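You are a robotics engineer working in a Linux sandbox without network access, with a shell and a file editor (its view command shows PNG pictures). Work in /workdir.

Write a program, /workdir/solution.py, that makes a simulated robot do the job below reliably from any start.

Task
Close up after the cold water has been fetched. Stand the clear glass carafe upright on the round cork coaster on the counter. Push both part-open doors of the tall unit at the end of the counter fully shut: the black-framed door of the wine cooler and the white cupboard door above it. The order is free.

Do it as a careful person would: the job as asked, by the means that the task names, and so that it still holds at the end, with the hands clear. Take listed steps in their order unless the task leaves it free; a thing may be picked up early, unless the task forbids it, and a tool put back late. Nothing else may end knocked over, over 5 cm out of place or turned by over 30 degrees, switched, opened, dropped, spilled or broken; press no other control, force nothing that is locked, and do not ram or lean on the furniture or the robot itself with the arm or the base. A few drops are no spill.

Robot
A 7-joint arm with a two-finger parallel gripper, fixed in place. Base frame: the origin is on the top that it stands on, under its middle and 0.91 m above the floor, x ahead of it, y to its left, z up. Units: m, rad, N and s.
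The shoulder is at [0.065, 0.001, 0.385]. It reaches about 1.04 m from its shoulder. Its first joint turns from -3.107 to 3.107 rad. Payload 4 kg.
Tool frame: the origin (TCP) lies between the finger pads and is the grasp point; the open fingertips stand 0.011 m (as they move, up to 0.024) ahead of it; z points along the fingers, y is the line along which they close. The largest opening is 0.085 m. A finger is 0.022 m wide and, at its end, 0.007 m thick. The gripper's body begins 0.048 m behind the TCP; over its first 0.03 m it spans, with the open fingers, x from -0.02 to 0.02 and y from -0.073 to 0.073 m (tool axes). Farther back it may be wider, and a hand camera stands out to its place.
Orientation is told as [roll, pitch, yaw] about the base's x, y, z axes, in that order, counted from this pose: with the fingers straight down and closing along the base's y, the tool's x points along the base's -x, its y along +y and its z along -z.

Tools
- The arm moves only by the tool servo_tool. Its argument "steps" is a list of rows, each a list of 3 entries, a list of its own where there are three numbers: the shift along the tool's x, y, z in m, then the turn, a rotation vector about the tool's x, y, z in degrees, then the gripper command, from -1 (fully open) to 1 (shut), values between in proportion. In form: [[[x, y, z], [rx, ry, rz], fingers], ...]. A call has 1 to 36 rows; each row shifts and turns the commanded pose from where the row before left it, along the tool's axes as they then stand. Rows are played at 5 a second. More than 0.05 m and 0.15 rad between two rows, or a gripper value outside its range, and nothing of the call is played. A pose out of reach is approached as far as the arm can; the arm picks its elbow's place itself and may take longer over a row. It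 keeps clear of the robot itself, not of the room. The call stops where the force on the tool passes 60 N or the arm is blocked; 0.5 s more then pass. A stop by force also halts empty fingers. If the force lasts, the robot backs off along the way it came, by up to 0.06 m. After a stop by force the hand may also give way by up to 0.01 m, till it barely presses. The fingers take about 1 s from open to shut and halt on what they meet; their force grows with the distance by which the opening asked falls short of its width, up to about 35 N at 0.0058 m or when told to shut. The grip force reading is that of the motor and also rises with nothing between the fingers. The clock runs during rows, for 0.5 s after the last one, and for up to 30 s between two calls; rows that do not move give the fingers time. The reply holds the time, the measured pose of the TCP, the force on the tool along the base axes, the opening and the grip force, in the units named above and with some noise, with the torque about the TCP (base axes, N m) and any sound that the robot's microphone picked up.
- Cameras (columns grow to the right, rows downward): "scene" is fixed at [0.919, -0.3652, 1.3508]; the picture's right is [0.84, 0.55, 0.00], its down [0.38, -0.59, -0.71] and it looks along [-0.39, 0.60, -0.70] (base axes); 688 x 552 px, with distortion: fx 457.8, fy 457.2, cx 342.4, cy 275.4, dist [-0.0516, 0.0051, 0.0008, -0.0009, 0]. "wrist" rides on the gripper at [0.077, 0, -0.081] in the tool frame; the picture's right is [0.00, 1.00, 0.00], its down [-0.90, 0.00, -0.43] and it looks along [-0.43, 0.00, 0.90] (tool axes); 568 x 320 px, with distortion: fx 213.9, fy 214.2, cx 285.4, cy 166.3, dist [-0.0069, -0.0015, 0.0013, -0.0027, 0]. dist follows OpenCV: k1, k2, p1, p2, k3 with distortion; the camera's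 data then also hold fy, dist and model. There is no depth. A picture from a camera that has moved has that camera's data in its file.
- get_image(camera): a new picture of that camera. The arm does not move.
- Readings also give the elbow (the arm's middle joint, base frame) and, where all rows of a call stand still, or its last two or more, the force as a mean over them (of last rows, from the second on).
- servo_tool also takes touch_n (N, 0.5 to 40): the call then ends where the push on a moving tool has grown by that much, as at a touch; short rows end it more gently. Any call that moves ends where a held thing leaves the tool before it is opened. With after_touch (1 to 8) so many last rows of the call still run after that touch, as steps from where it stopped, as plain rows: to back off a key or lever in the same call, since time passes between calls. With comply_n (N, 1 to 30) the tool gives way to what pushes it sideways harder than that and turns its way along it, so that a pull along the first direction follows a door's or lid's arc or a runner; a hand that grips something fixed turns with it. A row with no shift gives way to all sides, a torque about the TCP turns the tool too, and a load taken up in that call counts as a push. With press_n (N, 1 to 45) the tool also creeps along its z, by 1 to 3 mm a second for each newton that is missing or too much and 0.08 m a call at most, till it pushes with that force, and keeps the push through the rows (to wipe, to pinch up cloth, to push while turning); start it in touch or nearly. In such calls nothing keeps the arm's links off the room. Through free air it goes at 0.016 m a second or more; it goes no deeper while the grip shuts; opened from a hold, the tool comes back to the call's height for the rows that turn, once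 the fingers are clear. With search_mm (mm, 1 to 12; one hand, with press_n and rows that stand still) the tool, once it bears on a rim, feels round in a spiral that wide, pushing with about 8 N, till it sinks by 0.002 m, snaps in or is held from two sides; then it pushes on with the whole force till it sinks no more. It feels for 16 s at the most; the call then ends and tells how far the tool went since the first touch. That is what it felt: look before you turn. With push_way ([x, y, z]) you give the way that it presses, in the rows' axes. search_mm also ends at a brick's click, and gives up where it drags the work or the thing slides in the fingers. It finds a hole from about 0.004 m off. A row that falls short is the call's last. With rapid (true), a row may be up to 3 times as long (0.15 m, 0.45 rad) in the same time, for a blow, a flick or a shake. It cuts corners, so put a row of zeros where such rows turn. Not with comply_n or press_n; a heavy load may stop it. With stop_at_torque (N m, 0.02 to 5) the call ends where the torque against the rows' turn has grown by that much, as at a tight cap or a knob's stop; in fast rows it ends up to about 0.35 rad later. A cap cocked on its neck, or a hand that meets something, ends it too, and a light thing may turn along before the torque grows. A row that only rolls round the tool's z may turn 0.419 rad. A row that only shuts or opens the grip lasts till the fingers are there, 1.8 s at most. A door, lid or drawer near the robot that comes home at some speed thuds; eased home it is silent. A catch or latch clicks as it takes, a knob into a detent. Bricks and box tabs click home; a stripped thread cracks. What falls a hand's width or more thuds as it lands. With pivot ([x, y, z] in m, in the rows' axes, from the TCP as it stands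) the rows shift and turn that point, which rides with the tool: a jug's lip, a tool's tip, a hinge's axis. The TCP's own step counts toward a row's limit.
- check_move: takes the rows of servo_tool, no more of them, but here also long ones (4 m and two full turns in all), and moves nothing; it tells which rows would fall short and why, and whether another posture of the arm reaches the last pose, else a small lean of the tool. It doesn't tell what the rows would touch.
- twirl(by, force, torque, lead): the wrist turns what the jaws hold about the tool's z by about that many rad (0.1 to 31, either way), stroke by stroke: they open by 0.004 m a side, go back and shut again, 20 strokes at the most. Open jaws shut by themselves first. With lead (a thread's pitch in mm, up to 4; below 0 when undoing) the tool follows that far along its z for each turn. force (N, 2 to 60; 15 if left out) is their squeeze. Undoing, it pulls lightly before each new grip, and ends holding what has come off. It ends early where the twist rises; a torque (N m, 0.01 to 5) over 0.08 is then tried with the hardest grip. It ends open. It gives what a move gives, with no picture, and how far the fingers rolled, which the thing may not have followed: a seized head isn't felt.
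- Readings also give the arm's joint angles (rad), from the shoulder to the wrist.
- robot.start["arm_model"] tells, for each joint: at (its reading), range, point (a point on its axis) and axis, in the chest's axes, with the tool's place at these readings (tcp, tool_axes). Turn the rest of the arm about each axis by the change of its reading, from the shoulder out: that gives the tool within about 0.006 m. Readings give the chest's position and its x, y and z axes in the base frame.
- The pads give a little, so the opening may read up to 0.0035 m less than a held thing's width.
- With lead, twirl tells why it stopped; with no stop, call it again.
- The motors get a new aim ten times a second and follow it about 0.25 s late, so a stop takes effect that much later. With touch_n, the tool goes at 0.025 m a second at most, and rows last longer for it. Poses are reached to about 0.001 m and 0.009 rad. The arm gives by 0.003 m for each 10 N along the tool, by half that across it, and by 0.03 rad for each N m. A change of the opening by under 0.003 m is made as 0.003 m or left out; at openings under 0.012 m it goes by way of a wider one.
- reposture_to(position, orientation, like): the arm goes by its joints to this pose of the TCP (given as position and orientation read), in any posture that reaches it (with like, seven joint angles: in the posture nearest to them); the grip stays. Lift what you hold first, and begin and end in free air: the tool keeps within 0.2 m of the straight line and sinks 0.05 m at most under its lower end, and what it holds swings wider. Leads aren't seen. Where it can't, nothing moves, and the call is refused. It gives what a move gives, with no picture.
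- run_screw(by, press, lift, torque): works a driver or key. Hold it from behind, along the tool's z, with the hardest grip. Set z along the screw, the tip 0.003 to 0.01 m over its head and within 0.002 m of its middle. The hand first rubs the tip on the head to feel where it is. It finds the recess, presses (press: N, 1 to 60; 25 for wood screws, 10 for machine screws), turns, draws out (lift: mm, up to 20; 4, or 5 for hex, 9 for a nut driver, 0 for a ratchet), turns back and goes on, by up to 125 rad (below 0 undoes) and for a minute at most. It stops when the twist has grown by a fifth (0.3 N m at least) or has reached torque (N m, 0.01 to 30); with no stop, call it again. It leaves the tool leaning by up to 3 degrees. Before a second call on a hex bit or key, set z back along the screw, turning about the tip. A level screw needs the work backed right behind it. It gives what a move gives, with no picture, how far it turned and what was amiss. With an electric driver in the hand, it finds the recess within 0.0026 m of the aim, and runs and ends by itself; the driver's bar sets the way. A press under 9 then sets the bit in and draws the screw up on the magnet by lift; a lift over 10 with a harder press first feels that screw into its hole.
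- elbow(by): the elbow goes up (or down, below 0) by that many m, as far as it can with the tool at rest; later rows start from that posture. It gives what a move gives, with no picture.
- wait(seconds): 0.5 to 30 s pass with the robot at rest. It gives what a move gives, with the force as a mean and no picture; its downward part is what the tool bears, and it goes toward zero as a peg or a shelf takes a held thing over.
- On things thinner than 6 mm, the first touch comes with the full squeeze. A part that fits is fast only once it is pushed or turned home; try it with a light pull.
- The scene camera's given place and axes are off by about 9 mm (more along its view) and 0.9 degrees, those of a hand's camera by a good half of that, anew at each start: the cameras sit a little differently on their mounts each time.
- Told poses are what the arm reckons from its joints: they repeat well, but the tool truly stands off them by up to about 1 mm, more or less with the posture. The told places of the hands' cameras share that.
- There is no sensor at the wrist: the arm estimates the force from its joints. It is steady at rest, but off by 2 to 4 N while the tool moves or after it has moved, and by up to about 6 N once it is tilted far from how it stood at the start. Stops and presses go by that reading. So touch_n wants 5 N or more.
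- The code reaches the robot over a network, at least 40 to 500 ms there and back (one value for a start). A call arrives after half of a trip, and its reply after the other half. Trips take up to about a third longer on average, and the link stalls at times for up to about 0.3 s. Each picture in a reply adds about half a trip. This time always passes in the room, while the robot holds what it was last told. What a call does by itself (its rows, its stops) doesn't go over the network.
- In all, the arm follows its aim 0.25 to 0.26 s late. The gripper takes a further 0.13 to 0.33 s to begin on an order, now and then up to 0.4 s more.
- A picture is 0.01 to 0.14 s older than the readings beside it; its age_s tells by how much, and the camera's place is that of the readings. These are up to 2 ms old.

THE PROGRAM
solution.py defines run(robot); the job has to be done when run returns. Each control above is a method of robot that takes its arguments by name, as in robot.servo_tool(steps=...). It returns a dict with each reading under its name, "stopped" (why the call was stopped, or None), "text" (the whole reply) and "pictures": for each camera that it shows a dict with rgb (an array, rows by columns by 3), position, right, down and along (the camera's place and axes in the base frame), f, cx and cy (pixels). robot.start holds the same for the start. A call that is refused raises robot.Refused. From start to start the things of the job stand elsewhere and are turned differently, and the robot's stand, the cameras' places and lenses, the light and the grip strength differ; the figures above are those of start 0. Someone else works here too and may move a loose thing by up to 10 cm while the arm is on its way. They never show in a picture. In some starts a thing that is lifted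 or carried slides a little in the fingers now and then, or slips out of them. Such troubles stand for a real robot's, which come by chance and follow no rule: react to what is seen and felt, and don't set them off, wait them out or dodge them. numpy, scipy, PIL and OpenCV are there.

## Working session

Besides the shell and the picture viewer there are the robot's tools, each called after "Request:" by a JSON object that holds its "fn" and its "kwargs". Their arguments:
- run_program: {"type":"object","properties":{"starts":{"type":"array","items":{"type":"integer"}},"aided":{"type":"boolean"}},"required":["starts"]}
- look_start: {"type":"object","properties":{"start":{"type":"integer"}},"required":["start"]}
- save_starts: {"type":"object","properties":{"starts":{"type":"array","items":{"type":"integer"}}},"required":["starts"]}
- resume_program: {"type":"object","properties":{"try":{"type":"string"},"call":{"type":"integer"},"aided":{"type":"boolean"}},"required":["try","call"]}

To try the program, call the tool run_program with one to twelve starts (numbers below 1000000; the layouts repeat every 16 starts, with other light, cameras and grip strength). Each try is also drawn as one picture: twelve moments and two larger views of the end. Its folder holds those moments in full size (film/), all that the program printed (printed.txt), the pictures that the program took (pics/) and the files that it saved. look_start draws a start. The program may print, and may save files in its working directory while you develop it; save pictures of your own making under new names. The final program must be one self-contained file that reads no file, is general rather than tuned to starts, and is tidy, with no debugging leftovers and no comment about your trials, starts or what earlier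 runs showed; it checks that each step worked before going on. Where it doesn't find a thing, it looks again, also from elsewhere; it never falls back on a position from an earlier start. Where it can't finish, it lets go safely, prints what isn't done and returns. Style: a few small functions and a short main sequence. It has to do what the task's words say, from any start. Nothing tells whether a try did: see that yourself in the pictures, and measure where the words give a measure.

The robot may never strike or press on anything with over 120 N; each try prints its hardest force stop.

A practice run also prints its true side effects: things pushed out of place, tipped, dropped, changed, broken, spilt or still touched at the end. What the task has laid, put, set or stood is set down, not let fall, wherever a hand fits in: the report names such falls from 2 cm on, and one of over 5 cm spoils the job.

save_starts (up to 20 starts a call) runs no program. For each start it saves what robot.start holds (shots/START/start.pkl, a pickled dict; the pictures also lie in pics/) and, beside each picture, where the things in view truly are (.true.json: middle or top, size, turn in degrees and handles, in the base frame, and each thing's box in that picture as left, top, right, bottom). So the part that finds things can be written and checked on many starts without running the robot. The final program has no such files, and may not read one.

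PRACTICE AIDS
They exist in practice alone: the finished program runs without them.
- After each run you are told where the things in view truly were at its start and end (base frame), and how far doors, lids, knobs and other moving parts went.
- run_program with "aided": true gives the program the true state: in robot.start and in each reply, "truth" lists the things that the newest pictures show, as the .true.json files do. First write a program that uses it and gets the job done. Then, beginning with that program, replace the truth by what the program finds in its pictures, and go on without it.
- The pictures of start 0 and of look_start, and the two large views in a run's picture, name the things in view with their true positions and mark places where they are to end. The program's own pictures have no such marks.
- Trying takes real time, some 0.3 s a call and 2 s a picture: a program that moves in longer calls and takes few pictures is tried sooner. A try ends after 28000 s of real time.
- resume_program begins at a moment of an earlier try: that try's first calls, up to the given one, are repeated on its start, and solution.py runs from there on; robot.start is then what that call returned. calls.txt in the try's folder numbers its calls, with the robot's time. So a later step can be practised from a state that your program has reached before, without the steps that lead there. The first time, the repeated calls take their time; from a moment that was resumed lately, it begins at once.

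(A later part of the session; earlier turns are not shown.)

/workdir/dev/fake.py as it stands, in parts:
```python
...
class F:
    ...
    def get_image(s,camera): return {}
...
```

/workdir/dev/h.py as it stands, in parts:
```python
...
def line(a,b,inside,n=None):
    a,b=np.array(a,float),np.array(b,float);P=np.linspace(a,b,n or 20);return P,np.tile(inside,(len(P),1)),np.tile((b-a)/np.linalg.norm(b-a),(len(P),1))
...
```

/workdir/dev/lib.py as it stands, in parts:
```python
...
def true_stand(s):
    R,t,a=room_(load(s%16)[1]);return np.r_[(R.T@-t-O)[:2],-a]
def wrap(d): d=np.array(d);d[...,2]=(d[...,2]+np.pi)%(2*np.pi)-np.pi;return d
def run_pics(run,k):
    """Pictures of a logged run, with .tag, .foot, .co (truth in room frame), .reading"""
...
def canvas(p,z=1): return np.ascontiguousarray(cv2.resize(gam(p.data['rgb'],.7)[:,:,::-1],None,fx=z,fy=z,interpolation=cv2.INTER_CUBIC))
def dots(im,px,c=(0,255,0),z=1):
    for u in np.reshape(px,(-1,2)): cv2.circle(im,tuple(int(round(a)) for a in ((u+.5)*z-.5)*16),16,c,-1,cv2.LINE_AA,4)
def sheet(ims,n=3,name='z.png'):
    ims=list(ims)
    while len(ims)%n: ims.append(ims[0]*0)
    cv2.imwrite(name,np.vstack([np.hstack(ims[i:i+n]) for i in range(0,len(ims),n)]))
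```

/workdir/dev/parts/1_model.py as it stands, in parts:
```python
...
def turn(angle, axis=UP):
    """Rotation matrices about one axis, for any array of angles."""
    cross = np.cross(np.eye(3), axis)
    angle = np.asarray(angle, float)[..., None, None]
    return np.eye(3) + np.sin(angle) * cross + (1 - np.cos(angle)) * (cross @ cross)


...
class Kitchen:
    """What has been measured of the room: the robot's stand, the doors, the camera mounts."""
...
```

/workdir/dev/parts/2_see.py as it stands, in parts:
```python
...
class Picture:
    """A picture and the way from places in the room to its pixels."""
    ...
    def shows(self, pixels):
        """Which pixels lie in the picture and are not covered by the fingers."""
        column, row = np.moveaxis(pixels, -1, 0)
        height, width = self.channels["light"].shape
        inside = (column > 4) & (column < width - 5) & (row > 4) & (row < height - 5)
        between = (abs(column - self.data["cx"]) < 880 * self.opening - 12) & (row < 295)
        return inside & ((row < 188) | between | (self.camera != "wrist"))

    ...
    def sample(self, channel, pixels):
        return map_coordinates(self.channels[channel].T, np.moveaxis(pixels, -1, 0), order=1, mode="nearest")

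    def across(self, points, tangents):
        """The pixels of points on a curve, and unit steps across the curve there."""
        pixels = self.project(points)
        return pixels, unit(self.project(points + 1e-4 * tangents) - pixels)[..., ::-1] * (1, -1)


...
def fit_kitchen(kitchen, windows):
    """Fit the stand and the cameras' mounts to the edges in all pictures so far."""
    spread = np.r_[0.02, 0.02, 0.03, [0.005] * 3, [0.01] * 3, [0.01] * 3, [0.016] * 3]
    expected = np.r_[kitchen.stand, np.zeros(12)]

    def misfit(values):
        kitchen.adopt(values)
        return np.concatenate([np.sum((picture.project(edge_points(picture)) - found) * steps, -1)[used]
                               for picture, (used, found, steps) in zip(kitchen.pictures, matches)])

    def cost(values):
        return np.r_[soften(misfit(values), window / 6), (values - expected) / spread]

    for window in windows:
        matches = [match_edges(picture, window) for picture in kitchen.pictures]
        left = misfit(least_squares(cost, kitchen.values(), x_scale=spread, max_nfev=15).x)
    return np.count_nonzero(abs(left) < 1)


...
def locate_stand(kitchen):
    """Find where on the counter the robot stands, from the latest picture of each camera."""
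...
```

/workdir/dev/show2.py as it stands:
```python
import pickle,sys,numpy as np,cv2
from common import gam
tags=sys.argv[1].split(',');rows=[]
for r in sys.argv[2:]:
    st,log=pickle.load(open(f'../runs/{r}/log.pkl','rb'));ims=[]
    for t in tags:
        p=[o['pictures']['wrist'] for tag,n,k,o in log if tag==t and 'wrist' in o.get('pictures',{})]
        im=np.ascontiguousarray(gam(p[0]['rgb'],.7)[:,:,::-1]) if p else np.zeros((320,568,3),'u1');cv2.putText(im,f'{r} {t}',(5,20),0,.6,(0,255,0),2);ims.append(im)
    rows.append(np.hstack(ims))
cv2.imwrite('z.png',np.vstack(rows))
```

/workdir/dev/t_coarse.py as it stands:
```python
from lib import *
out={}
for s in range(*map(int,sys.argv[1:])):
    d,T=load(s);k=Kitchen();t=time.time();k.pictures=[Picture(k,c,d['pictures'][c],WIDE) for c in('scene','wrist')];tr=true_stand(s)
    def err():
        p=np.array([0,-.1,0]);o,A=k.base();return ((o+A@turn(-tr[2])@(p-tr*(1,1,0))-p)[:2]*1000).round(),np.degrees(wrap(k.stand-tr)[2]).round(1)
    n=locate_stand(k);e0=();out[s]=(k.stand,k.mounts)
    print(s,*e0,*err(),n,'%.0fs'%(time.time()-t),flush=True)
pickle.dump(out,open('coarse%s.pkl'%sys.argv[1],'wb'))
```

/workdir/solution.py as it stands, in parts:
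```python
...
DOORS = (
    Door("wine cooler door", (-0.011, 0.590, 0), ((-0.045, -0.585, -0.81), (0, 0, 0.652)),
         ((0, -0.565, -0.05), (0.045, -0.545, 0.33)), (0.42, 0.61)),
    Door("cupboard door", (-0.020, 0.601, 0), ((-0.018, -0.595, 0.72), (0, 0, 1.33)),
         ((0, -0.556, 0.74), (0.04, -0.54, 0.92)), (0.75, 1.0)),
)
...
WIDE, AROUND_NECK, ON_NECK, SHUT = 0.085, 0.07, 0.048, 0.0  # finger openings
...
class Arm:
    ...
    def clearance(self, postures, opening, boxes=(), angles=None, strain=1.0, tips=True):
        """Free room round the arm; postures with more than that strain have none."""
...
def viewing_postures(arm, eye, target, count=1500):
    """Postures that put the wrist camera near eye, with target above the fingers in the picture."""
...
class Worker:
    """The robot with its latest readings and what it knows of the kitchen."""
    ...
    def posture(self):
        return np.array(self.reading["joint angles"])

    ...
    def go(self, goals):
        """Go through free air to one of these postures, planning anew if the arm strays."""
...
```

View /workdir/dev/z.png

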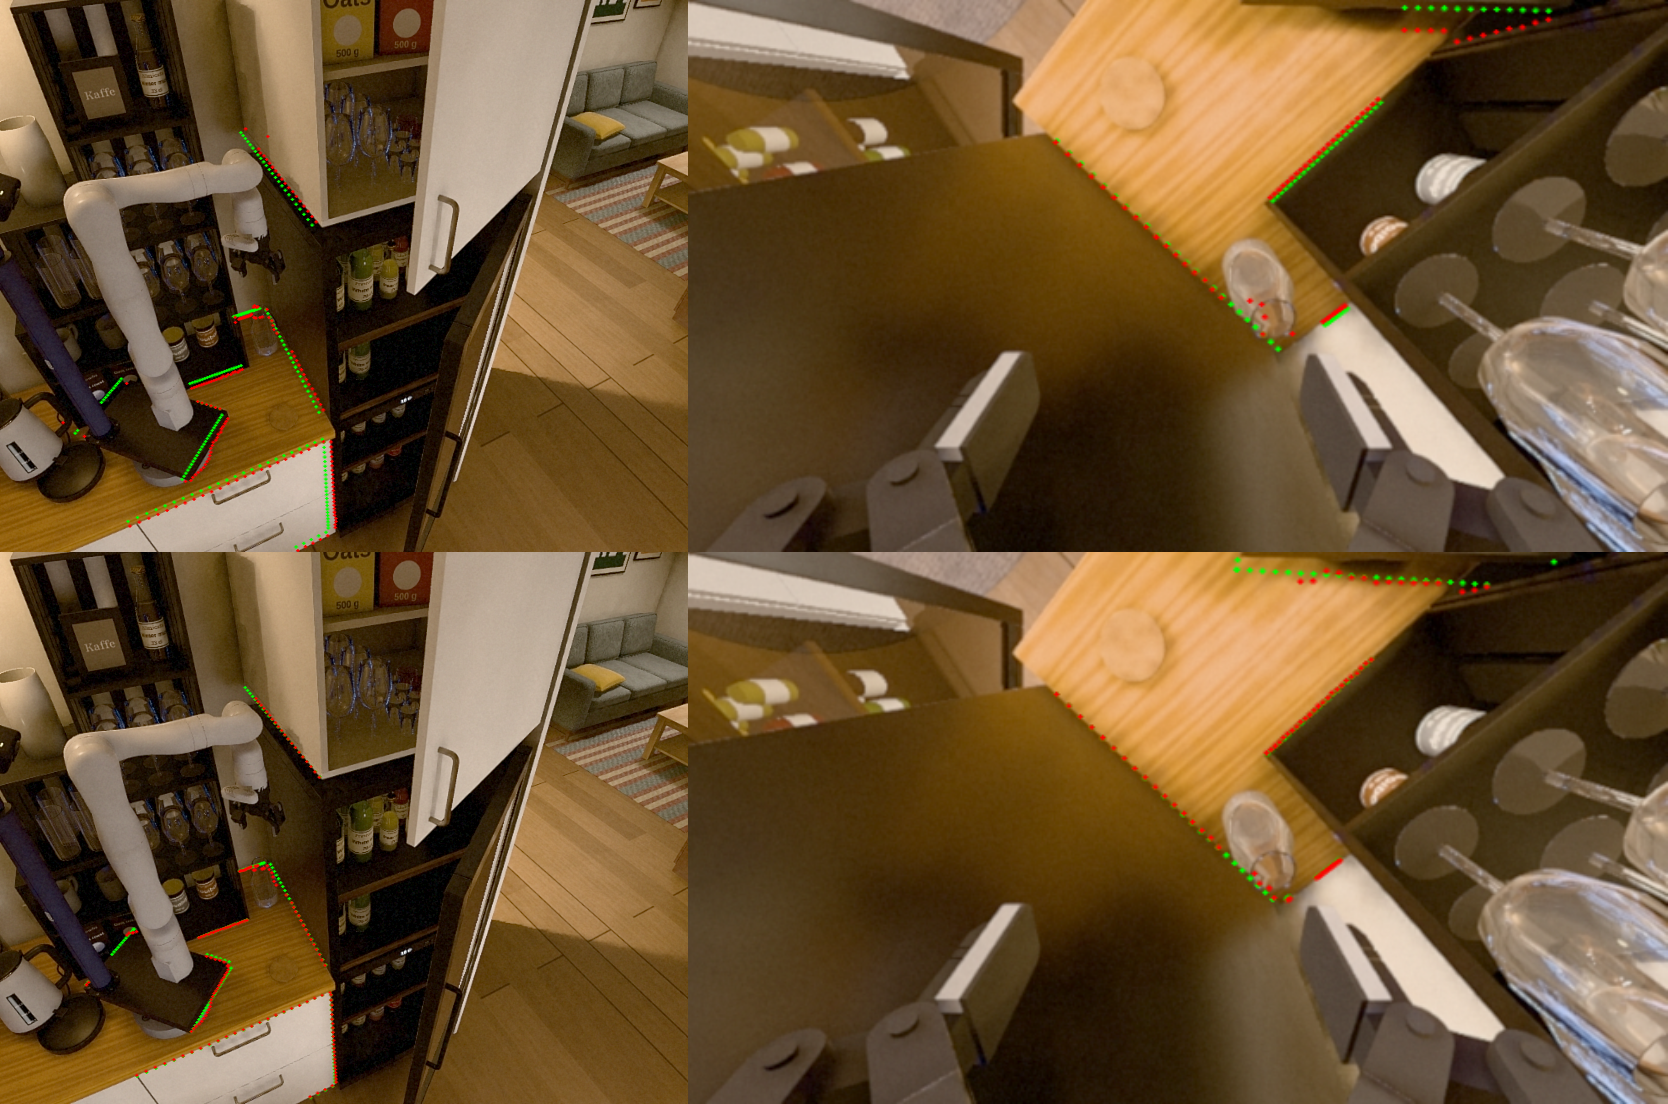

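```bash
cd /workdir/dev; sed -i 's|np.r_\[soften(misfit(values), window / 6), (values|np.r_[soften(misfit(values) / window, 1 / 6), (values|; s|spread = np.r_\[0.02, 0.02, 0.03,|spread = np.r_[0.1, 0.1, 0.1,|' parts/2_see.py; grep -n "soften(misfit" parts/2_see.py
export OMP_NUM_THREADS=1 OPENBLAS_NUM_THREADS=1
(python3 t_coarse.py 0 48 > o1 &  python3 t_coarse.py 48 96 > o2; wait); paste o1 o2
```

```text
137:        return np.r_[soften(misfit(values) / window, 1 / 6), (values - expected) / spread]
0 [-0. -4.] 0.2 250 8s	48 [ 1. -2.] -0.2 165 8s
1 [ 3. -0.] -0.1 168 8s	49 [ 2. -2.] -0.5 170 6s
2 [ 1. -5.] 0.1 186 10s	50 [ 2. -6.] 0.1 182 7s
3 [ 4. -2.] -0.1 208 6s	51 [ 1. -1.] 0.6 171 10s
4 [0. 1.] 0.3 144 9s	52 [-0. -0.] -0.1 151 7s
5 [20. -1.] -0.0 180 9s	53 [ 4. -4.] -0.1 196 6s
6 [ 0. -3.] -0.1 186 8s	54 [4. 2.] -0.4 171 7s
7 [ 4. -1.] 0.0 197 8s	55 [1. 2.] 0.1 131 6s
8 [4. 1.] 0.2 159 9s	56 [ 3. -4.] -0.1 226 6s
9 [-0. -1.] 0.5 158 8s	57 [ 6. -7.] -0.0 161 5s
10 [-2.  3.] 0.3 188 6s	58 [ 3. -3.] -0.2 176 5s
11 [ 5. -3.] -0.2 179 6s	59 [ 0. -3.] 0.6 179 6s
12 [ 3. -7.] -0.3 175 5s	60 [ 6. -5.] -0.5 217 9s
13 [ 3. -4.] -0.0 166 6s	61 [ 5. -8.] 0.1 166 7s
14 [-0.  1.] 0.1 183 6s	62 [ 3. -3.] -0.4 164 8s
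15 [ 4. -4.] -0.5 218 7s	63 [-0.  1.] 0.1 181 8s
16 [ 2. -3.] 0.1 204 5s	64 [ 5. -6.] -0.3 204 7s
17 [-2. -1.] -0.0 182 5s	65 [3. 2.] 0.2 188 8s
18 [2. 2.] -0.0 161 5s	66 [ 3. -6.] -0.0 210 7s
19 [-1.  0.] 0.4 180 6s	67 [-4.  6.] 0.4 182 8s
20 [ -1. -10.] 0.4 168 8s	68 [ 2. -3.] -0.2 189 9s
21 [ 5. -6.] -0.1 187 8s	69 [  2. -12.] -0.0 181 9s
22 [-5. 10.] -1.2 112 8s	70 [-3. -2.] -0.6 128 8s
23 [ 4. -3.] -0.0 213 9s	71 [ 5. -4.] 0.0 172 7s
24 [2. 4.] -0.0 179 10s	72 [ 2. -3.] -0.0 176 6s
25 [2. 2.] -0.3 192 7s	73 [-0.  3.] -0.2 132 6s
26 [2. 1.] -0.2 163 8s	74 [4. 2.] -0.0 158 5s
27 [ 6. -3.] 0.1 196 8s	75 [ 2. -2.] -0.0 201 6s
28 [ 6. -4.] -0.3 180 9s	76 [ 4. -5.] -0.0 202 6s
29 [ 0. -1.] 0.4 223 9s	77 [ 2. -1.] -0.3 159 7s
30 [-0.  0.] 0.0 145 7s	78 [-3.  3.] -0.3 151 8s
31 [1. 2.] 0.0 167 7s	79 [ 6. -0.] -0.1 201 9s
32 [ 2. -4.] 0.2 194 8s	80 [1. 1.] 0.1 157 7s
33 [ 1. -1.] -0.3 202 7s	81 [ 9. -8.] -0.4 190 7s
34 [ 3. -4.] -0.1 220 5s	82 [ 3. -5.] 0.0 197 6s
35 [ 3. -9.] -0.3 145 7s	83 [-2.  2.] 0.6 192 7s
36 [ 0. -6.] 0.1 145 6s	84 [0. 4.] 0.0 139 6s
37 [ 0. -3.] 0.2 213 5s	85 [ 3. -5.] 0.0 195 8s
38 [2. 1.] 0.1 174 8s	86 [-1.  3.] 0.4 186 8s
39 [-0. -2.] 0.3 166 7s	87 [ 3. -3.] -0.3 150 9s
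40 [ 1. -6.] 0.1 164 7s	88 [1. 8.] 0.1 171 9s
41 [ 6. -3.] -0.4 177 8s	89 [ 3. -4.] 0.3 181 6s
42 [ 3. -2.] -0.3 178 8s	90 [1. 3.] -0.4 152 8s
43 [ 2. -1.] 0.3 187 7s	91 [ 4. -4.] -0.1 201 6s
44 [ 3. -1.] -0.1 186 9s	92 [ 3. -3.] 0.4 223 6s
45 [ 5. -5.] -0.0 214 7s	93 [ 1. -3.] 0.0 160 9s
46 [-0.  4.] 0.0 143 7s	94 [0. 2.] -0.4 139 8s
47 [ 2. -1.] 0.1 211 8s	95 [ 1. -1.] -0.2 169 7s
```

```bash
cd /workdir/dev; sed -i 's|soften(misfit(values) / window, 1 / 6)|soften(2.5 * misfit(values) / window, 0.5)|' parts/2_see.py; grep -n "soften(.*misfit" parts/2_see.py
export OMP_NUM_THREADS=1 OPENBLAS_NUM_THREADS=1
(python3 t_coarse.py 0 48 > o1 &  python3 t_coarse.py 48 96 > o2; wait); paste o1 o2
```

```text
137:        return np.r_[soften(2.5 * misfit(values) / window, 0.5), (values - expected) / spread]
0 [ 2. -4.] 0.1 250 7s	48 [ 2. -1.] -0.2 166 7s
1 [ 3. -1.] -0.2 174 8s	49 [ 1. -1.] -0.1 175 8s
2 [ 4. -5.] 0.1 190 7s	50 [ 2. -5.] 0.0 188 8s
3 [ 5. -2.] -0.1 204 7s	51 [ 3. -3.] 0.1 188 8s
4 [-6.  8.] -0.2 141 10s	52 [ 1. -1.] -0.1 163 9s
5 [ 6. -1.] -0.1 203 8s	53 [ 4. -5.] -0.1 196 7s
6 [ 2. -4.] -0.1 193 6s	54 [-6. 15.] -0.7 171 8s
7 [ 3. -2.] 0.1 201 5s	55 [2. 2.] 0.1 131 6s
8 [5. 0.] -0.0 169 5s	56 [ 3. -4.] -0.0 224 7s
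9 [-0.  0.] 0.4 160 7s	57 [ 2. -1.] -0.2 168 8s
10 [ 1. -1.] 0.3 195 9s	58 [ 1. -1.] -0.0 177 9s
11 [ 6. -5.] -0.4 186 8s	59 [ 4. -2.] 0.3 192 8s
12 [ 5. -4.] -0.2 203 8s	60 [ 3. -4.] -0.3 219 9s
13 [2. 0.] 0.0 168 8s	61 [ 4. -3.] 0.1 174 8s
14 [ 2. -2.] -0.1 198 8s	62 [ 2. -3.] -0.3 165 9s
15 [ 3. -5.] -0.1 218 5s	63 [ 4. -1.] -0.2 193 5s
16 [3. 0.] 0.2 212 6s	64 [ 5. -6.] -0.3 206 8s
17 [ 1. -2.] -0.0 196 7s	65 [2. 1.] -0.1 197 10s
18 [2. 1.] 0.0 159 5s	66 [ 3. -5.] -0.1 211 9s
19 [ 3. -3.] 0.0 200 8s	67 [2. 5.] 0.2 193 9s
20 [ 2. -4.] 0.1 186 10s	68 [ 3. -5.] -0.3 199 7s
21 [ 4. -3.] -0.0 195 6s	69 [ 2. -5.] 0.2 209 6s
22 [-6.  9.] -1.1 130 8s	70 [-0. -1.] -0.2 154 9s
23 [ 3. -4.] 0.1 214 7s	71 [ 5. -4.] 0.1 172 9s
24 [4. 3.] -0.0 182 9s	72 [ 1. -0.] 0.1 175 7s
25 [1. 1.] -0.1 192 8s	73 [2. 2.] -0.0 136 8s
26 [ 5. -0.] -0.3 186 8s	74 [2. 3.] 0.0 158 9s
27 [ 4. -4.] 0.2 201 9s	75 [ 3. -4.] -0.1 217 8s
28 [ 6. -4.] -0.4 182 8s	76 [ 3. -4.] 0.1 203 8s
29 [ 2. -2.] 0.2 227 7s	77 [3. 2.] -0.1 157 8s
30 [1. 1.] 0.1 158 8s	78 [-0.  2.] -0.0 174 9s
31 [1. 2.] 0.2 170 6s	79 [ 5. -3.] -0.1 203 7s
32 [ 4. -3.] 0.2 195 7s	80 [1. 2.] 0.2 158 7s
33 [ 2. -3.] -0.3 209 8s	81 [ 6. -6.] -0.3 197 9s
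34 [ 3. -3.] -0.1 223 6s	82 [ 2. -4.] 0.1 203 9s
35 [ 1. -2.] 0.0 156 5s	83 [ 1. -4.] 0.3 223 8s
36 [-1. -1.] 0.4 166 7s	84 [0. 3.] -0.2 145 8s
37 [ 2. -4.] 0.1 215 7s	85 [ 4. -5.] -0.1 194 7s
38 [2. 2.] 0.1 192 7s	86 [ 1. -3.] 0.0 202 8s
39 [ 3. -1.] 0.1 169 5s	87 [ 3. -0.] -0.0 169 6s
40 [ 4. -4.] -0.1 178 6s	88 [4. 4.] -0.1 186 6s
41 [ 8. -1.] -0.4 197 6s	89 [ 5. -3.] 0.1 184 5s
42 [ 3. -3.] -0.4 182 7s	90 [ 2. -0.] -0.2 156 9s
43 [ 3. -3.] 0.1 189 7s	91 [ 4. -4.] 0.0 205 7s
44 [ 3. -2.] -0.0 201 5s	92 [ 3. -3.] 0.2 222 7s
45 [ 4. -5.] -0.0 217 6s	93 [ 3. -3.] -0.1 170 8s
46 [-6. 10.] -0.2 141 10s	94 [-6. 12.] -0.3 141 10s
47 [ 2. -3.] 0.2 209 6s	95 [ 3. -1.] -0.1 175 8s
```

```bash
cd /workdir/dev; cat head_aided.py; cat > tail_v.py <<'E'

import pickle
class Spy:
    def __init__(s,r): s.r=r;s.start=r.start;s.Refused=r.Refused;s.log=[];s.tag=''
    def __getattr__(s,n):
        def f(**k):
            o=getattr(s.r,n)(**k);s.log.append((s.tag,n,k,o));return o
        return f
def run(robot):
    robot=Spy(robot)
    try: run2(robot)
    except Trouble as e: print('TROUBLE',robot.tag,e)
    finally: pickle.dump((robot.start,robot.log),open('log.pkl','wb'))
def run2(robot):
    w=Worker(robot);k=w.kitchen;arm=w.arm
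    k.pictures=[Picture(k,c,robot.start['pictures'][c],WIDE) for c in('scene','wrist')];print(locate_stand(k),k.stand)
    k.angles={DOORS[0]:np.radians(35),DOORS[1]:np.radians(25)}
    print('start room',arm.clearance(w.posture(),WIDE))
    for i,(e,g) in enumerate([((.15,-.2,.55),(.2,.2,.6)),((.3,-.25,.62),(.15,.3,.65)),((.08,-.12,.5),(-.22,-.11,0)),((.03,-.1,.38),(-.25,-.12,0))]):
        robot.tag='view%d'%i; w.go(viewing_postures(arm,np.array(e),np.array(g))); robot.get_image(camera='wrist');print(w.reading['clock'],end=' ')
    robot.get_image(camera='scene')
E
cat parts/*.py tail_v.py > ../solution.py
```

```text
import pickle
class Spy:
    def __init__(s,r): s.r=r;s.start=r.start;s.Refused=r.Refused;s.log=[];s.tag=''
    def __getattr__(s,n):
        def f(**k):
            o=getattr(s.r,n)(**k);s.log.append((s.tag,n,k,o));return o
        return f
def room_(T):
    h=T['high cupboard door']; p=np.array(h['pivot']); hd=np.array(h['handles'][0])
    a=np.arctan2(*(hd-p)[1::-1])-np.radians(h['now']-25)-np.arctan2(0.575-1.058,0.391-0.13)
    a=np.radians(round(np.degrees(a)/5)*5)
    R=turn(a); return R,p-R@np.array([0.13,1.058,0.72]),a
def run(robot):
    robot=Spy(robot)
    try: run2(robot)
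    except Trouble as e: print('TROUBLE',robot.tag,e,robot.log[-1][3]['text'])
    finally: pickle.dump((robot.start,robot.log),open('log.pkl','wb'))
def run2(robot):
    w=Worker(robot);k=w.kitchen;arm=w.arm;O=np.array([.15,.457,0])
    T={t['name']:t for t in robot.start['truth']+robot.get_image(camera='scene')['truth']};R,t,a=room_(T);k.stand=np.r_[(R.T@-t-O)[:2],-a];k.angles={DOORS[0]:np.radians(35),DOORS[1]:np.radians(25)}
    f=lambda n:(R.T@(T[n]['centre']-t)-O)*(1,1,0)
    def pic(c='wrist'):
        r=robot.get_image(camera=c);T.update({t['name']:t for t in r['truth']})
    def say(n): print(n,w.pose()[0].round(4),(k.base()[1]@w.reading['contact_force']).round(1),w.reading['finger_gap'],(w.reading['stopped'] or '')[:40],w.reading['clock'])
```

Request:
{"fn": "run_program", "kwargs": {"starts": [22,45,69,30,31,55], "aided": true}}

```text
start 22: the program ran to its end; ended at 103 s after 34 calls; force stops 0; side effects: none; picture: runs/014_start22/film.png
truly, at the start (base frame, m): soda carafe middle [0.456, -0.083, 0.093], turned -46.0 degrees; cork coaster middle [0.209, -0.262, 0.004], turned 137.0 degrees; high cupboard door middle [0.382, -0.731, 1.025], turned to 25.0 degrees (shut 0.0, open 100.0); wine cooler door middle [0.358, -0.775, -0.079], turned to 35.0 degrees (shut 0.0, open 105.0); wine glass middle [0.361, 0.014, 0.392], turned -45.0 degrees; wine glass middle [0.301, 0.074, 0.392], turned -45.0 degrees; wine glass middle [0.361, 0.014, 0.682], turned -45.0 degrees; wine glass middle [0.428, 0.081, 0.392], turned -45.0 degrees; wine glass middle [0.301, 0.074, 0.682], turned -45.0 degrees; wine glass middle [0.24, 0.134, 0.392], turned -45.0 degrees; wine glass middle [0.368, 0.141, 0.392], turned -45.0 degrees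; wine glass middle [0.428, 0.081, 0.682], turned -45.0 degrees; wine glass middle [0.24, 0.134, 0.682], turned -45.0 degrees; wine glass middle [0.368, 0.141, 0.682], turned -45.0 degrees; wine glass middle [0.308, 0.202, 0.392], turned -45.0 degrees; pear soda bottle middle [0.586, -0.485, 0.362], turned -33.0 degrees
truly, at the end (base frame, m): soda carafe middle [0.456, -0.083, 0.093], turned -46.0 degrees; cork coaster middle [0.209, -0.262, 0.004], turned 137.0 degrees; high cupboard door middle [0.382, -0.731, 1.025], turned to 25.0 degrees (shut 0.0, open 100.0); wine cooler door middle [0.358, -0.775, -0.079], turned to 35.0 degrees (shut 0.0, open 105.0)
truly, parts that move: high cupboard door turns from 0 (shut) to 100 (open) degrees: 25 at the start, 25 to 25 on the way, 25 at the end; wine cooler door turns from 0 (shut) to 105 (open) degrees: 35 at the start, 35 to 35 on the way, 35 at the end
130 [-0.16278141 -0.44453399  2.3373206 ]
start room 0.02752573808471554
36.4 80.7 94.1 101.7

start 45: the program ran to its end; ended at 58 s after 23 calls; force stops 0; side effects: none; picture: runs/014_start45/film.png
truly, at the start (base frame, m): soda carafe middle [0.151, 0.387, 0.093], turned -164.0 degrees; cork coaster middle [0.191, 0.185, 0.004], turned -12.0 degrees; high cupboard door middle [0.731, 0.382, 1.025], turned to 25.0 degrees (shut 0.0, open 100.0); wine cooler door middle [0.775, 0.358, -0.079], turned to 35.0 degrees (shut 0.0, open 105.0)
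truly, at the end (base frame, m): soda carafe middle [0.151, 0.387, 0.093], turned -164.0 degrees; cork coaster middle [0.191, 0.185, 0.004], turned -12.0 degrees; high cupboard door middle [0.731, 0.382, 1.025], turned to 25.0 degrees (shut 0.0, open 100.0); wine cooler door middle [0.775, 0.358, -0.079], turned to 35.0 degrees (shut 0.0, open 105.0); red wine bottle middle [0.345, 0.446, 0.412], turned 49.0 degrees; red wine bottle middle [0.346, 0.446, 0.07], turned 34.0 degrees; white wine bottle middle [0.414, 0.516, 0.412], turned 55.0 degrees; red wine bottle middle [0.28, 0.515, 0.412], turned 39.0 degrees; white wine bottle middle [0.346, 0.58, 0.412], turned 51.0 degrees; pear soda bottle middle [0.485, 0.586, 0.362], turned 57.0 degrees
truly, parts that move: high cupboard door turns from 0 (shut) to 100 (open) degrees: 25 at the start, 25 to 25 on the way, 25 at the end; wine cooler door turns from 0 (shut) to 105 (open) degrees: 35 at the start, 35 to 35 on the way, 35 at the end
217 [-0.14605813 -0.46211123  0.78529518]
start room 0.07811876025809872
18.2 38.0 51.4 57.2

start 69: the program ran to its end; ended at 138 s after 44 calls; force stops 0; side effects: none; picture: runs/014_start69/film.png
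truly, at the start (base frame, m): soda carafe middle [-0.176, 0.41, 0.093], turned -117.0 degrees; cork coaster middle [0.024, 0.26, 0.004], turned -65.0 degrees; high cupboard door middle [0.247, 0.787, 1.025], turned to 25.0 degrees (shut 0.0, open 100.0); wine cooler door middle [0.295, 0.801, -0.079], turned to 35.0 degrees (shut 0.0, open 105.0)
truly, at the end (base frame, m): soda carafe middle [-0.176, 0.41, 0.093], turned -117.0 degrees; cork coaster middle [0.024, 0.26, 0.004], turned -65.0 degrees; high cupboard door middle [0.247, 0.787, 1.025], turned to 25.0 degrees (shut 0.0, open 100.0); wine cooler door middle [0.295, 0.801, -0.079], turned to 35.0 degrees (shut 0.0, open 105.0); red wine bottle middle [-0.072, 0.56, 0.412], turned 94.0 degrees; red wine bottle middle [-0.071, 0.56, 0.07], turned 79.0 degrees; white wine bottle middle [-0.073, 0.657, 0.412], turned 100.0 degrees; white wine bottle middle [-0.071, 0.657, 0.07], turned 88.0 degrees
truly, parts that move: high cupboard door turns from 0 (shut) to 100 (open) degrees: 25 at the start, 25 to 25 on the way, 25 at the end; wine cooler door turns from 0 (shut) to 105 (open) degrees: 35 at the start, 35 to 35 on the way, 35 at the end
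209 [-0.14718582 -0.46229312  0.00262351]
start room 0.026046173734429072
43.6 67.8 103.1 137.7

start 30: the program ran to its end; ended at 56 s after 22 calls; force stops 0; side effects: none; picture: runs/014_start30/film.png
truly, at the start (base frame, m): soda carafe middle [0.295, -0.08, 0.093], turned 98.0 degrees; cork coaster middle [0.146, -0.238, 0.004], turned -56.0 degrees; high cupboard door middle [0.382, -0.731, 1.025], turned to 25.0 degrees (shut 0.0, open 100.0); wine cooler door middle [0.358, -0.775, -0.079], turned to 35.0 degrees (shut 0.0, open 105.0); wine glass middle [0.361, 0.014, 0.392], turned -45.0 degrees; wine glass middle [0.301, 0.074, 0.392], turned -45.0 degrees; wine glass middle [0.361, 0.014, 0.682], turned -45.0 degrees; wine glass middle [0.428, 0.081, 0.392], turned -45.0 degrees; wine glass middle [0.301, 0.074, 0.682], turned -45.0 degrees; wine glass middle [0.24, 0.134, 0.392], turned -45.0 degrees; wine glass middle [0.368, 0.141, 0.392], turned -45.0 degrees; wine glass middle [0.428, 0.081, 0.682], turned -45.0 degrees; wine glass middle [0.24, 0.134, 0.682], turned -45.0 degrees; wine glass middle [0.368, 0.141, 0.682], turned -45.0 degrees; wine glass middle [0.308, 0.202, 0.392], turned -45.0 degrees; wine glass middle [0.423, -0.468, 0.826], turned -44.0 degrees
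truly, at the end (base frame, m): soda carafe middle [0.295, -0.08, 0.093], turned 98.0 degrees; cork coaster middle [0.146, -0.238, 0.004], turned -56.0 degrees; high cupboard door middle [0.382, -0.731, 1.025], turned to 25.0 degrees (shut 0.0, open 100.0); wine cooler door middle [0.358, -0.775, -0.079], turned to 35.0 degrees (shut 0.0, open 105.0); wine glass middle [0.361, 0.014, 0.392], turned -45.0 degrees; wine glass middle [0.301, 0.074, 0.392], turned -45.0 degrees; wine glass middle [0.24, 0.134, 0.392], turned -45.0 degrees
truly, parts that move: high cupboard door turns from 0 (shut) to 100 (open) degrees: 25 at the start, 25 to 25 on the way, 25 at the end; wine cooler door turns from 0 (shut) to 105 (open) degrees: 35 at the start, 35 to 35 on the way, 35 at the end
158 [-0.14866317 -0.45603201  2.35719897]
start room 0.03803183938420746
23.2 42.7 52.0 55.5

start 31: the program ran to its end; ended at 60 s after 22 calls; force stops 0; side effects: none; picture: runs/014_start31/film.png
truly, at the start (base frame, m): soda carafe middle [0.131, 0.334, 0.093], turned -160.0 degrees; cork coaster middle [0.263, 0.15, 0.004], turned 46.0 degrees; high cupboard door middle [0.731, 0.382, 1.025], turned to 25.0 degrees (shut 0.0, open 100.0); wine cooler door middle [0.775, 0.358, -0.079], turned to 35.0 degrees (shut 0.0, open 105.0)
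truly, at the end (base frame, m): soda carafe middle [0.131, 0.334, 0.093], turned -160.0 degrees; cork coaster middle [0.263, 0.15, 0.004], turned 46.0 degrees; high cupboard door middle [0.731, 0.382, 1.025], turned to 25.0 degrees (shut 0.0, open 100.0); wine cooler door middle [0.775, 0.358, -0.079], turned to 35.0 degrees (shut 0.0, open 105.0); white wine bottle middle [0.414, 0.515, 0.07], turned 43.0 degrees
truly, parts that move: high cupboard door turns from 0 (shut) to 100 (open) degrees: 25 at the start, 25 to 25 on the way, 25 at the end; wine cooler door turns from 0 (shut) to 105 (open) degrees: 35 at the start, 35 to 35 on the way, 35 at the end
170 [-0.14835346 -0.45529635  0.78822162]
start room 0.04126989539337323
18.0 43.8 54.8 58.8

start 55: the program ran to its end; ended at 58 s after 21 calls; force stops 0; side effects: none; picture: runs/014_start55/film.png
truly, at the start (base frame, m): soda carafe middle [0.043, 0.453, 0.093], turned -58.0 degrees; cork coaster middle [0.149, 0.301, 0.004], turned 32.0 degrees; high cupboard door middle [0.695, 0.346, 1.025], turned to 25.0 degrees (shut 0.0, open 100.0); wine cooler door middle [0.74, 0.322, -0.079], turned to 35.0 degrees (shut 0.0, open 105.0)
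truly, at the end (base frame, m): soda carafe middle [0.043, 0.453, 0.093], turned -58.0 degrees; cork coaster middle [0.149, 0.301, 0.004], turned 32.0 degrees; high cupboard door middle [0.695, 0.346, 1.025], turned to 25.0 degrees (shut 0.0, open 100.0); wine cooler door middle [0.74, 0.322, -0.079], turned to 35.0 degrees (shut 0.0, open 105.0); white wine bottle middle [0.378, 0.481, 0.412], turned 55.0 degrees; wine glass middle [-0.049, 0.325, 0.392], turned 45.0 degrees; wine glass middle [-0.11, 0.265, 0.392], turned 45.0 degrees
truly, parts that move: high cupboard door turns from 0 (shut) to 100 (open) degrees: 25 at the start, 25 to 25 on the way, 25 at the end; wine cooler door turns from 0 (shut) to 105 (open) degrees: 35 at the start, 35 to 35 on the way, 35 at the end
131 [-0.14796675 -0.4058039   0.78682705]
start room -1.0
33.2 42.8 53.4 57.3
```

```bash
cd /workdir/dev; rm -f z.png; python3 show2.py view0,view1,view2,view3 014_start22 014_start45 014_start69 014_start30 014_start31 014_start55
```

```text
(no output)
```

View /workdir/dev/z.png

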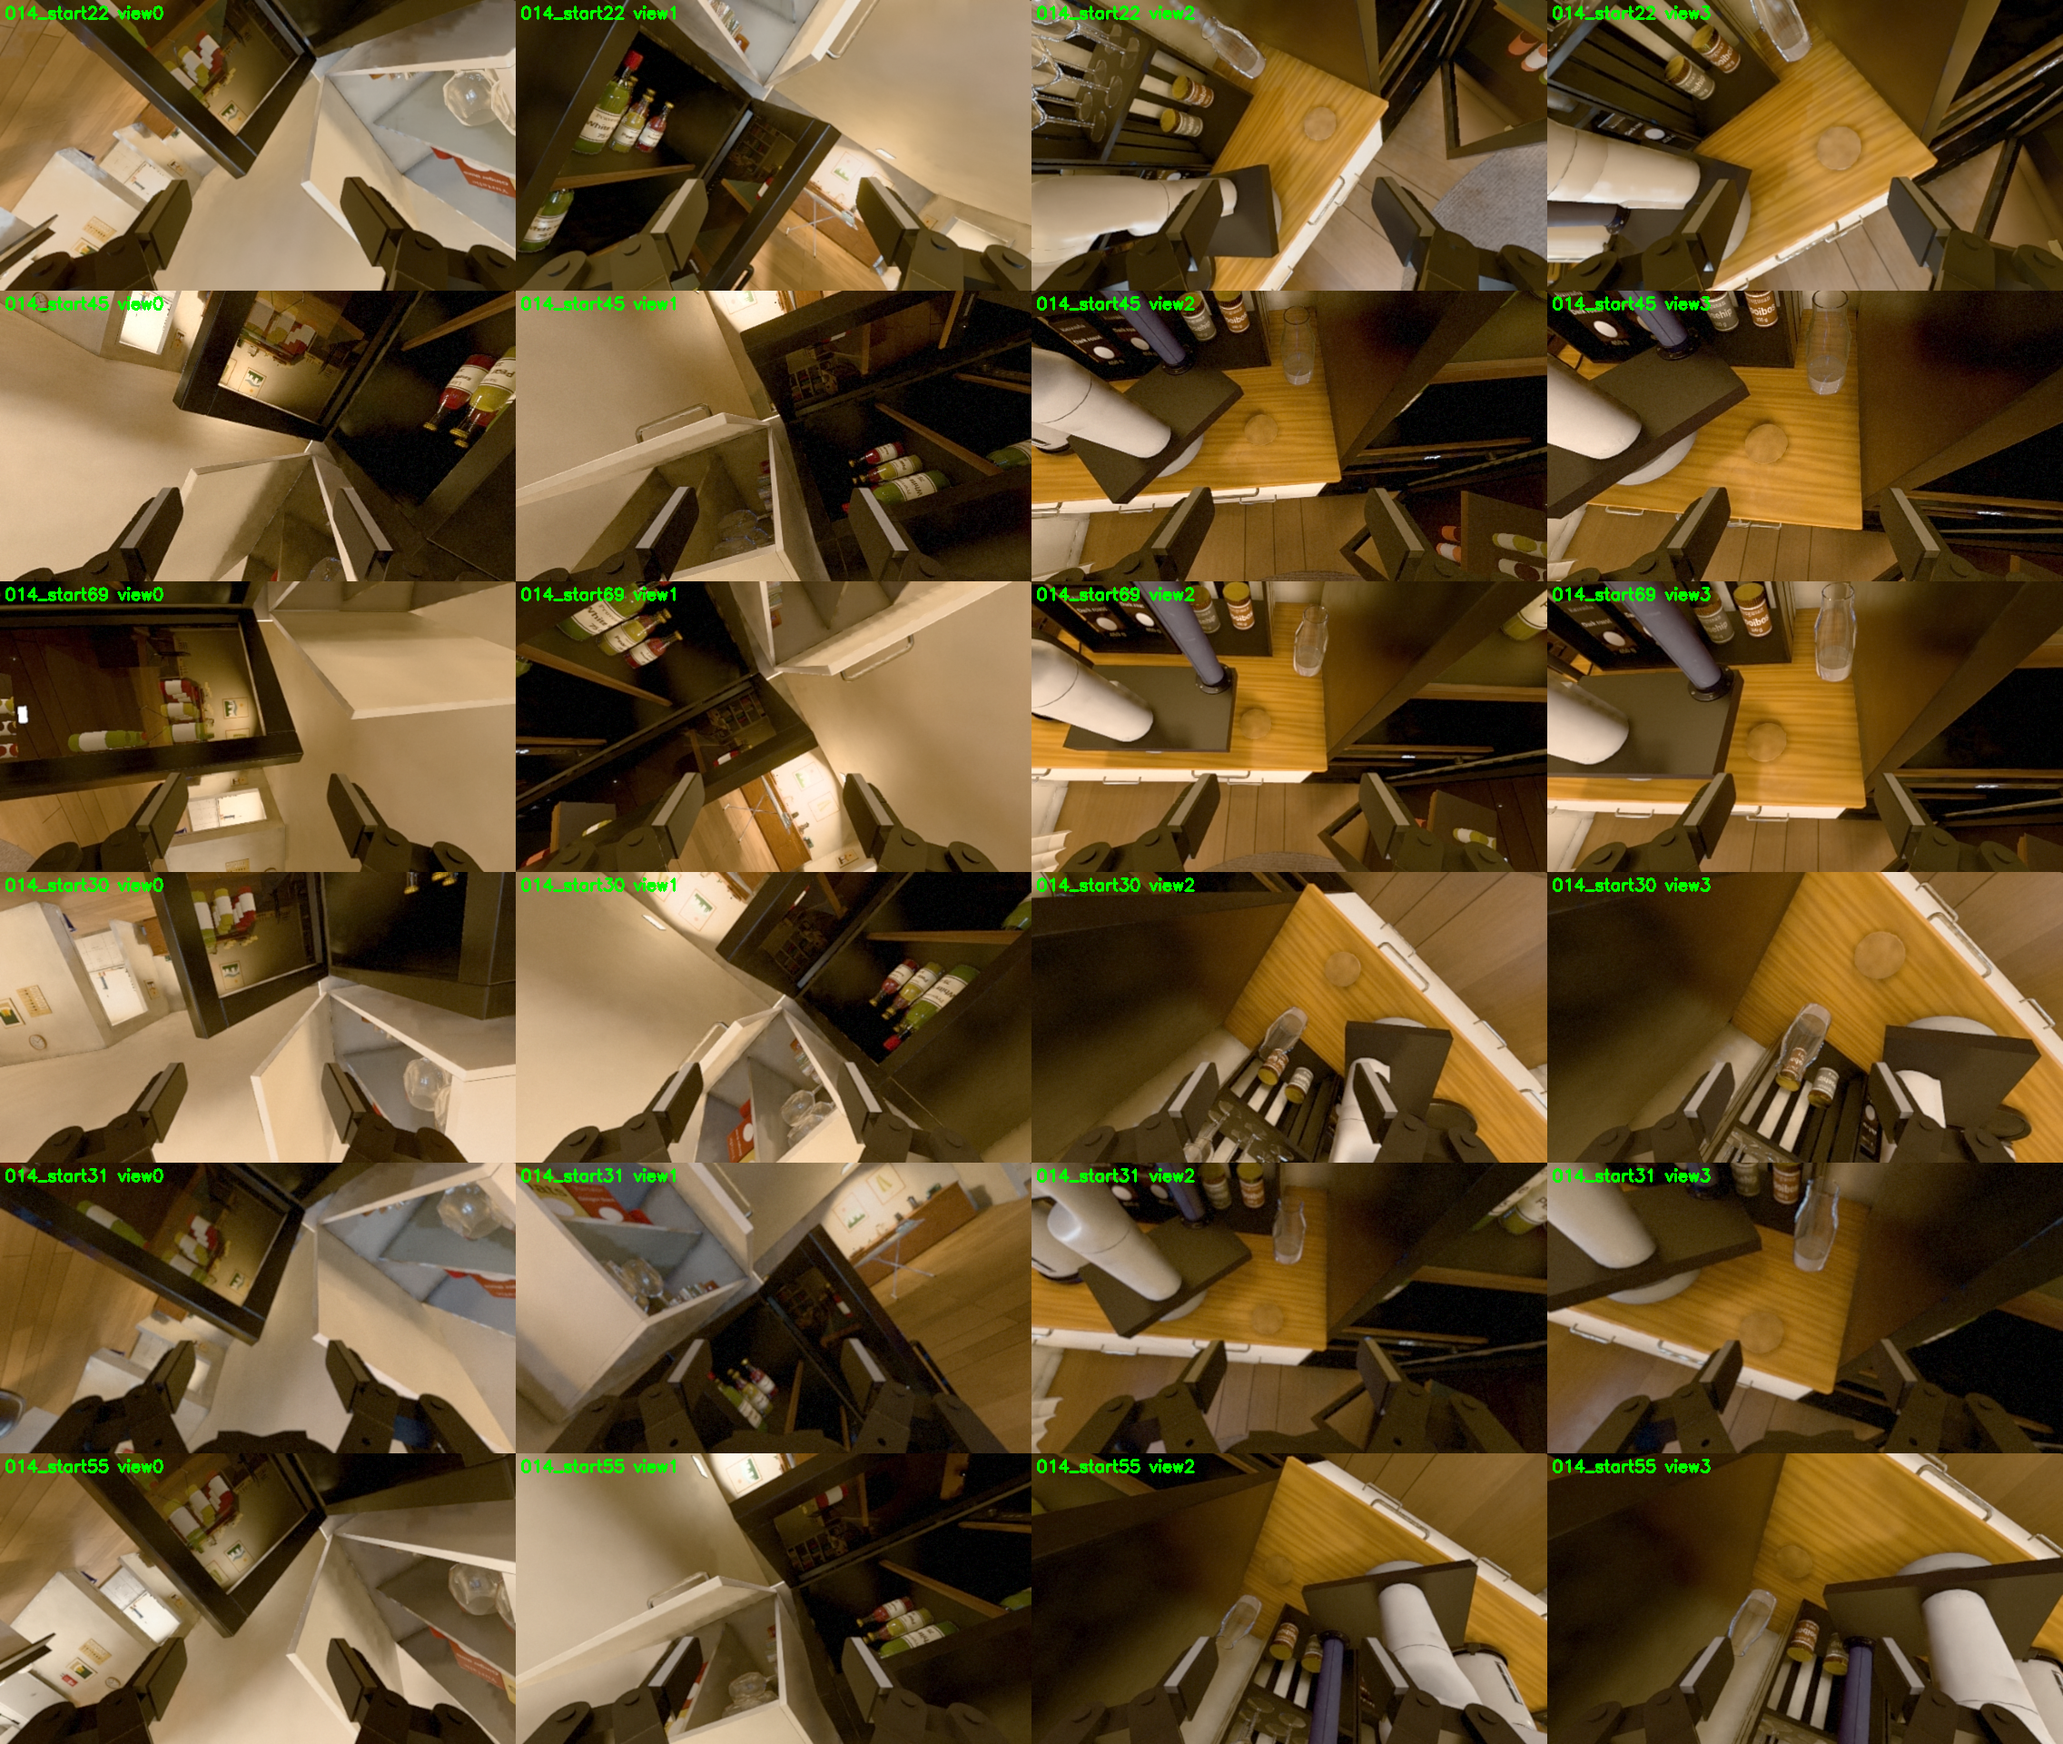

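```bash
cd /workdir/dev; rm -f z.png; cat > t_door.py <<'E'
from lib import *
import matplotlib;matplotlib.use('Agg');import matplotlib.pyplot as plt
runs=sorted(glob.glob('../runs/014_*'));fig,ax=plt.subplots(6,3,figsize=(20,20))
A=np.radians(np.arange(0,100,.1))
def door_lines(door):
    (x0,y0,z0),(x1,y1,z1)=door.leaf
    z=z1 if z0<0 else z0; far=z-.3 if z0<0 else z+.3
    return [((x,y0,z),end) for x in(x0,x1) for end in((x,y0,far),(x,y0+.4,z))]
for i,r in enumerate(runs):
    k=Kitchen();P=run_pics(r,k);k.stand=true_stand(P[0].s);k.pictures=P;n=fit_kitchen(k,(12,6,3));print(P[0].s,wrap(k.stand-true_stand(P[0].s))*1000,n)
    p=P[2];im=canvas(p,2)
    for j,door in enumerate(DOORS):
        for a,b in door_lines(door):
            pts=door.hinge+np.linspace(a,b,20)@turn(A).swapaxes(1,2)
            px,st=p.across(pts,pts[:,-1:]-pts[:,:1])
            c=sum(w*p.sample('light',px+o*st) for o,w in STEP);v=p.shows(px)
            ax[i,j].plot(np.degrees(A),(np.tanh(c/.02)*v).sum(1)/(v.sum(1)+2))
            dots(im,px[int(p.angles[j]*10)],z=2)
    ax[i,2].imshow(im[...,::-1]);ax[i,2].axis('off')
plt.tight_layout();plt.savefig('z.png',dpi=100)
E
OMP_NUM_THREADS=1 python3 t_door.py
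```

```text
Traceback (most recent call last):
  File "/workdir/dev/t_door.py", line 2, in <module>
    import matplotlib;matplotlib.use('Agg');import matplotlib.pyplot as plt
    ^^^^^^^^^^^^^^^^^
ModuleNotFoundError: No module named 'matplotlib'
```

View /workdir/dev/z.png

```text
The path /workdir/dev/z.png does not exist. Please provide a valid path.
```

```bash
cd /workdir/dev; rm -f z.png; cat >> lib.py <<'E'
def plot(curves,w=568,h=320,lo=-1,hi=1):
    im=np.full((h,w,3),255,'u1');y=lambda c:(hi-np.asarray(c))/(hi-lo)*(h-1);cv2.line(im,(0,int(y(0))),(w,int(y(0))),(180,180,180));cv2.rectangle(im,(0,0),(w-1,h-1),(0,0,0))
    for c,col in zip(curves,[(0,0,255),(0,160,0),(255,0,0),(200,0,200),(0,0,0),(0,160,200)]):
        cv2.polylines(im,[np.int32(np.c_[np.linspace(0,w-1,len(c)),y(c)])],False,col,1,cv2.LINE_AA)
    return im
E
cat > t_door.py <<'E'
from lib import *
runs=sorted(glob.glob('../runs/014_*'));ims=[]
A=np.radians(np.arange(0,100,.1))
def door_lines(door):
    (x0,y0,z0),(x1,y1,z1)=door.leaf
    z=z1 if z0<0 else z0; far=z-.3 if z0<0 else z+.3
    return [((x,y0,z),end) for x in(x0,x1) for end in((x,y0,far),(x,y0+.4,z))]
for i,r in enumerate(runs):
    k=Kitchen();P=run_pics(r,k);k.stand=true_stand(P[0].s);k.pictures=P;n=fit_kitchen(k,(12,6,3));print(P[0].s,wrap(k.stand-true_stand(P[0].s))*1000,n)
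    p=P[2];im=canvas(p)
    for j,door in enumerate(DOORS):
        C=[]
        for a,b in door_lines(door):
            pts=door.hinge+np.linspace(a,b,20)@turn(A).swapaxes(1,2)
            px,st=p.across(pts,pts[:,-1:]-pts[:,:1])
            c=sum(w*p.sample('light',px+o*st) for o,w in STEP);v=p.shows(px)
            C.append((np.tanh(c/.02)*v).sum(1)/(v.sum(1)+2))
            dots(im,px[int(p.angles[j]*10),::3])
        ims.append(plot(C))
    ims.append(im)
sheet(ims)
E
OMP_NUM_THREADS=1 python3 t_door.py
```

```text
22 [-1.033 -0.682 -7.053] 412
30 [-0.005  0.546  0.612] 536
31 [-0.079  0.185 -1.053] 503
45 [1.889 0.474 2.303] 536
55 [-0.925  0.029 -0.254] 403
69 [ 0.464 -0.026 -2.981] 388
```

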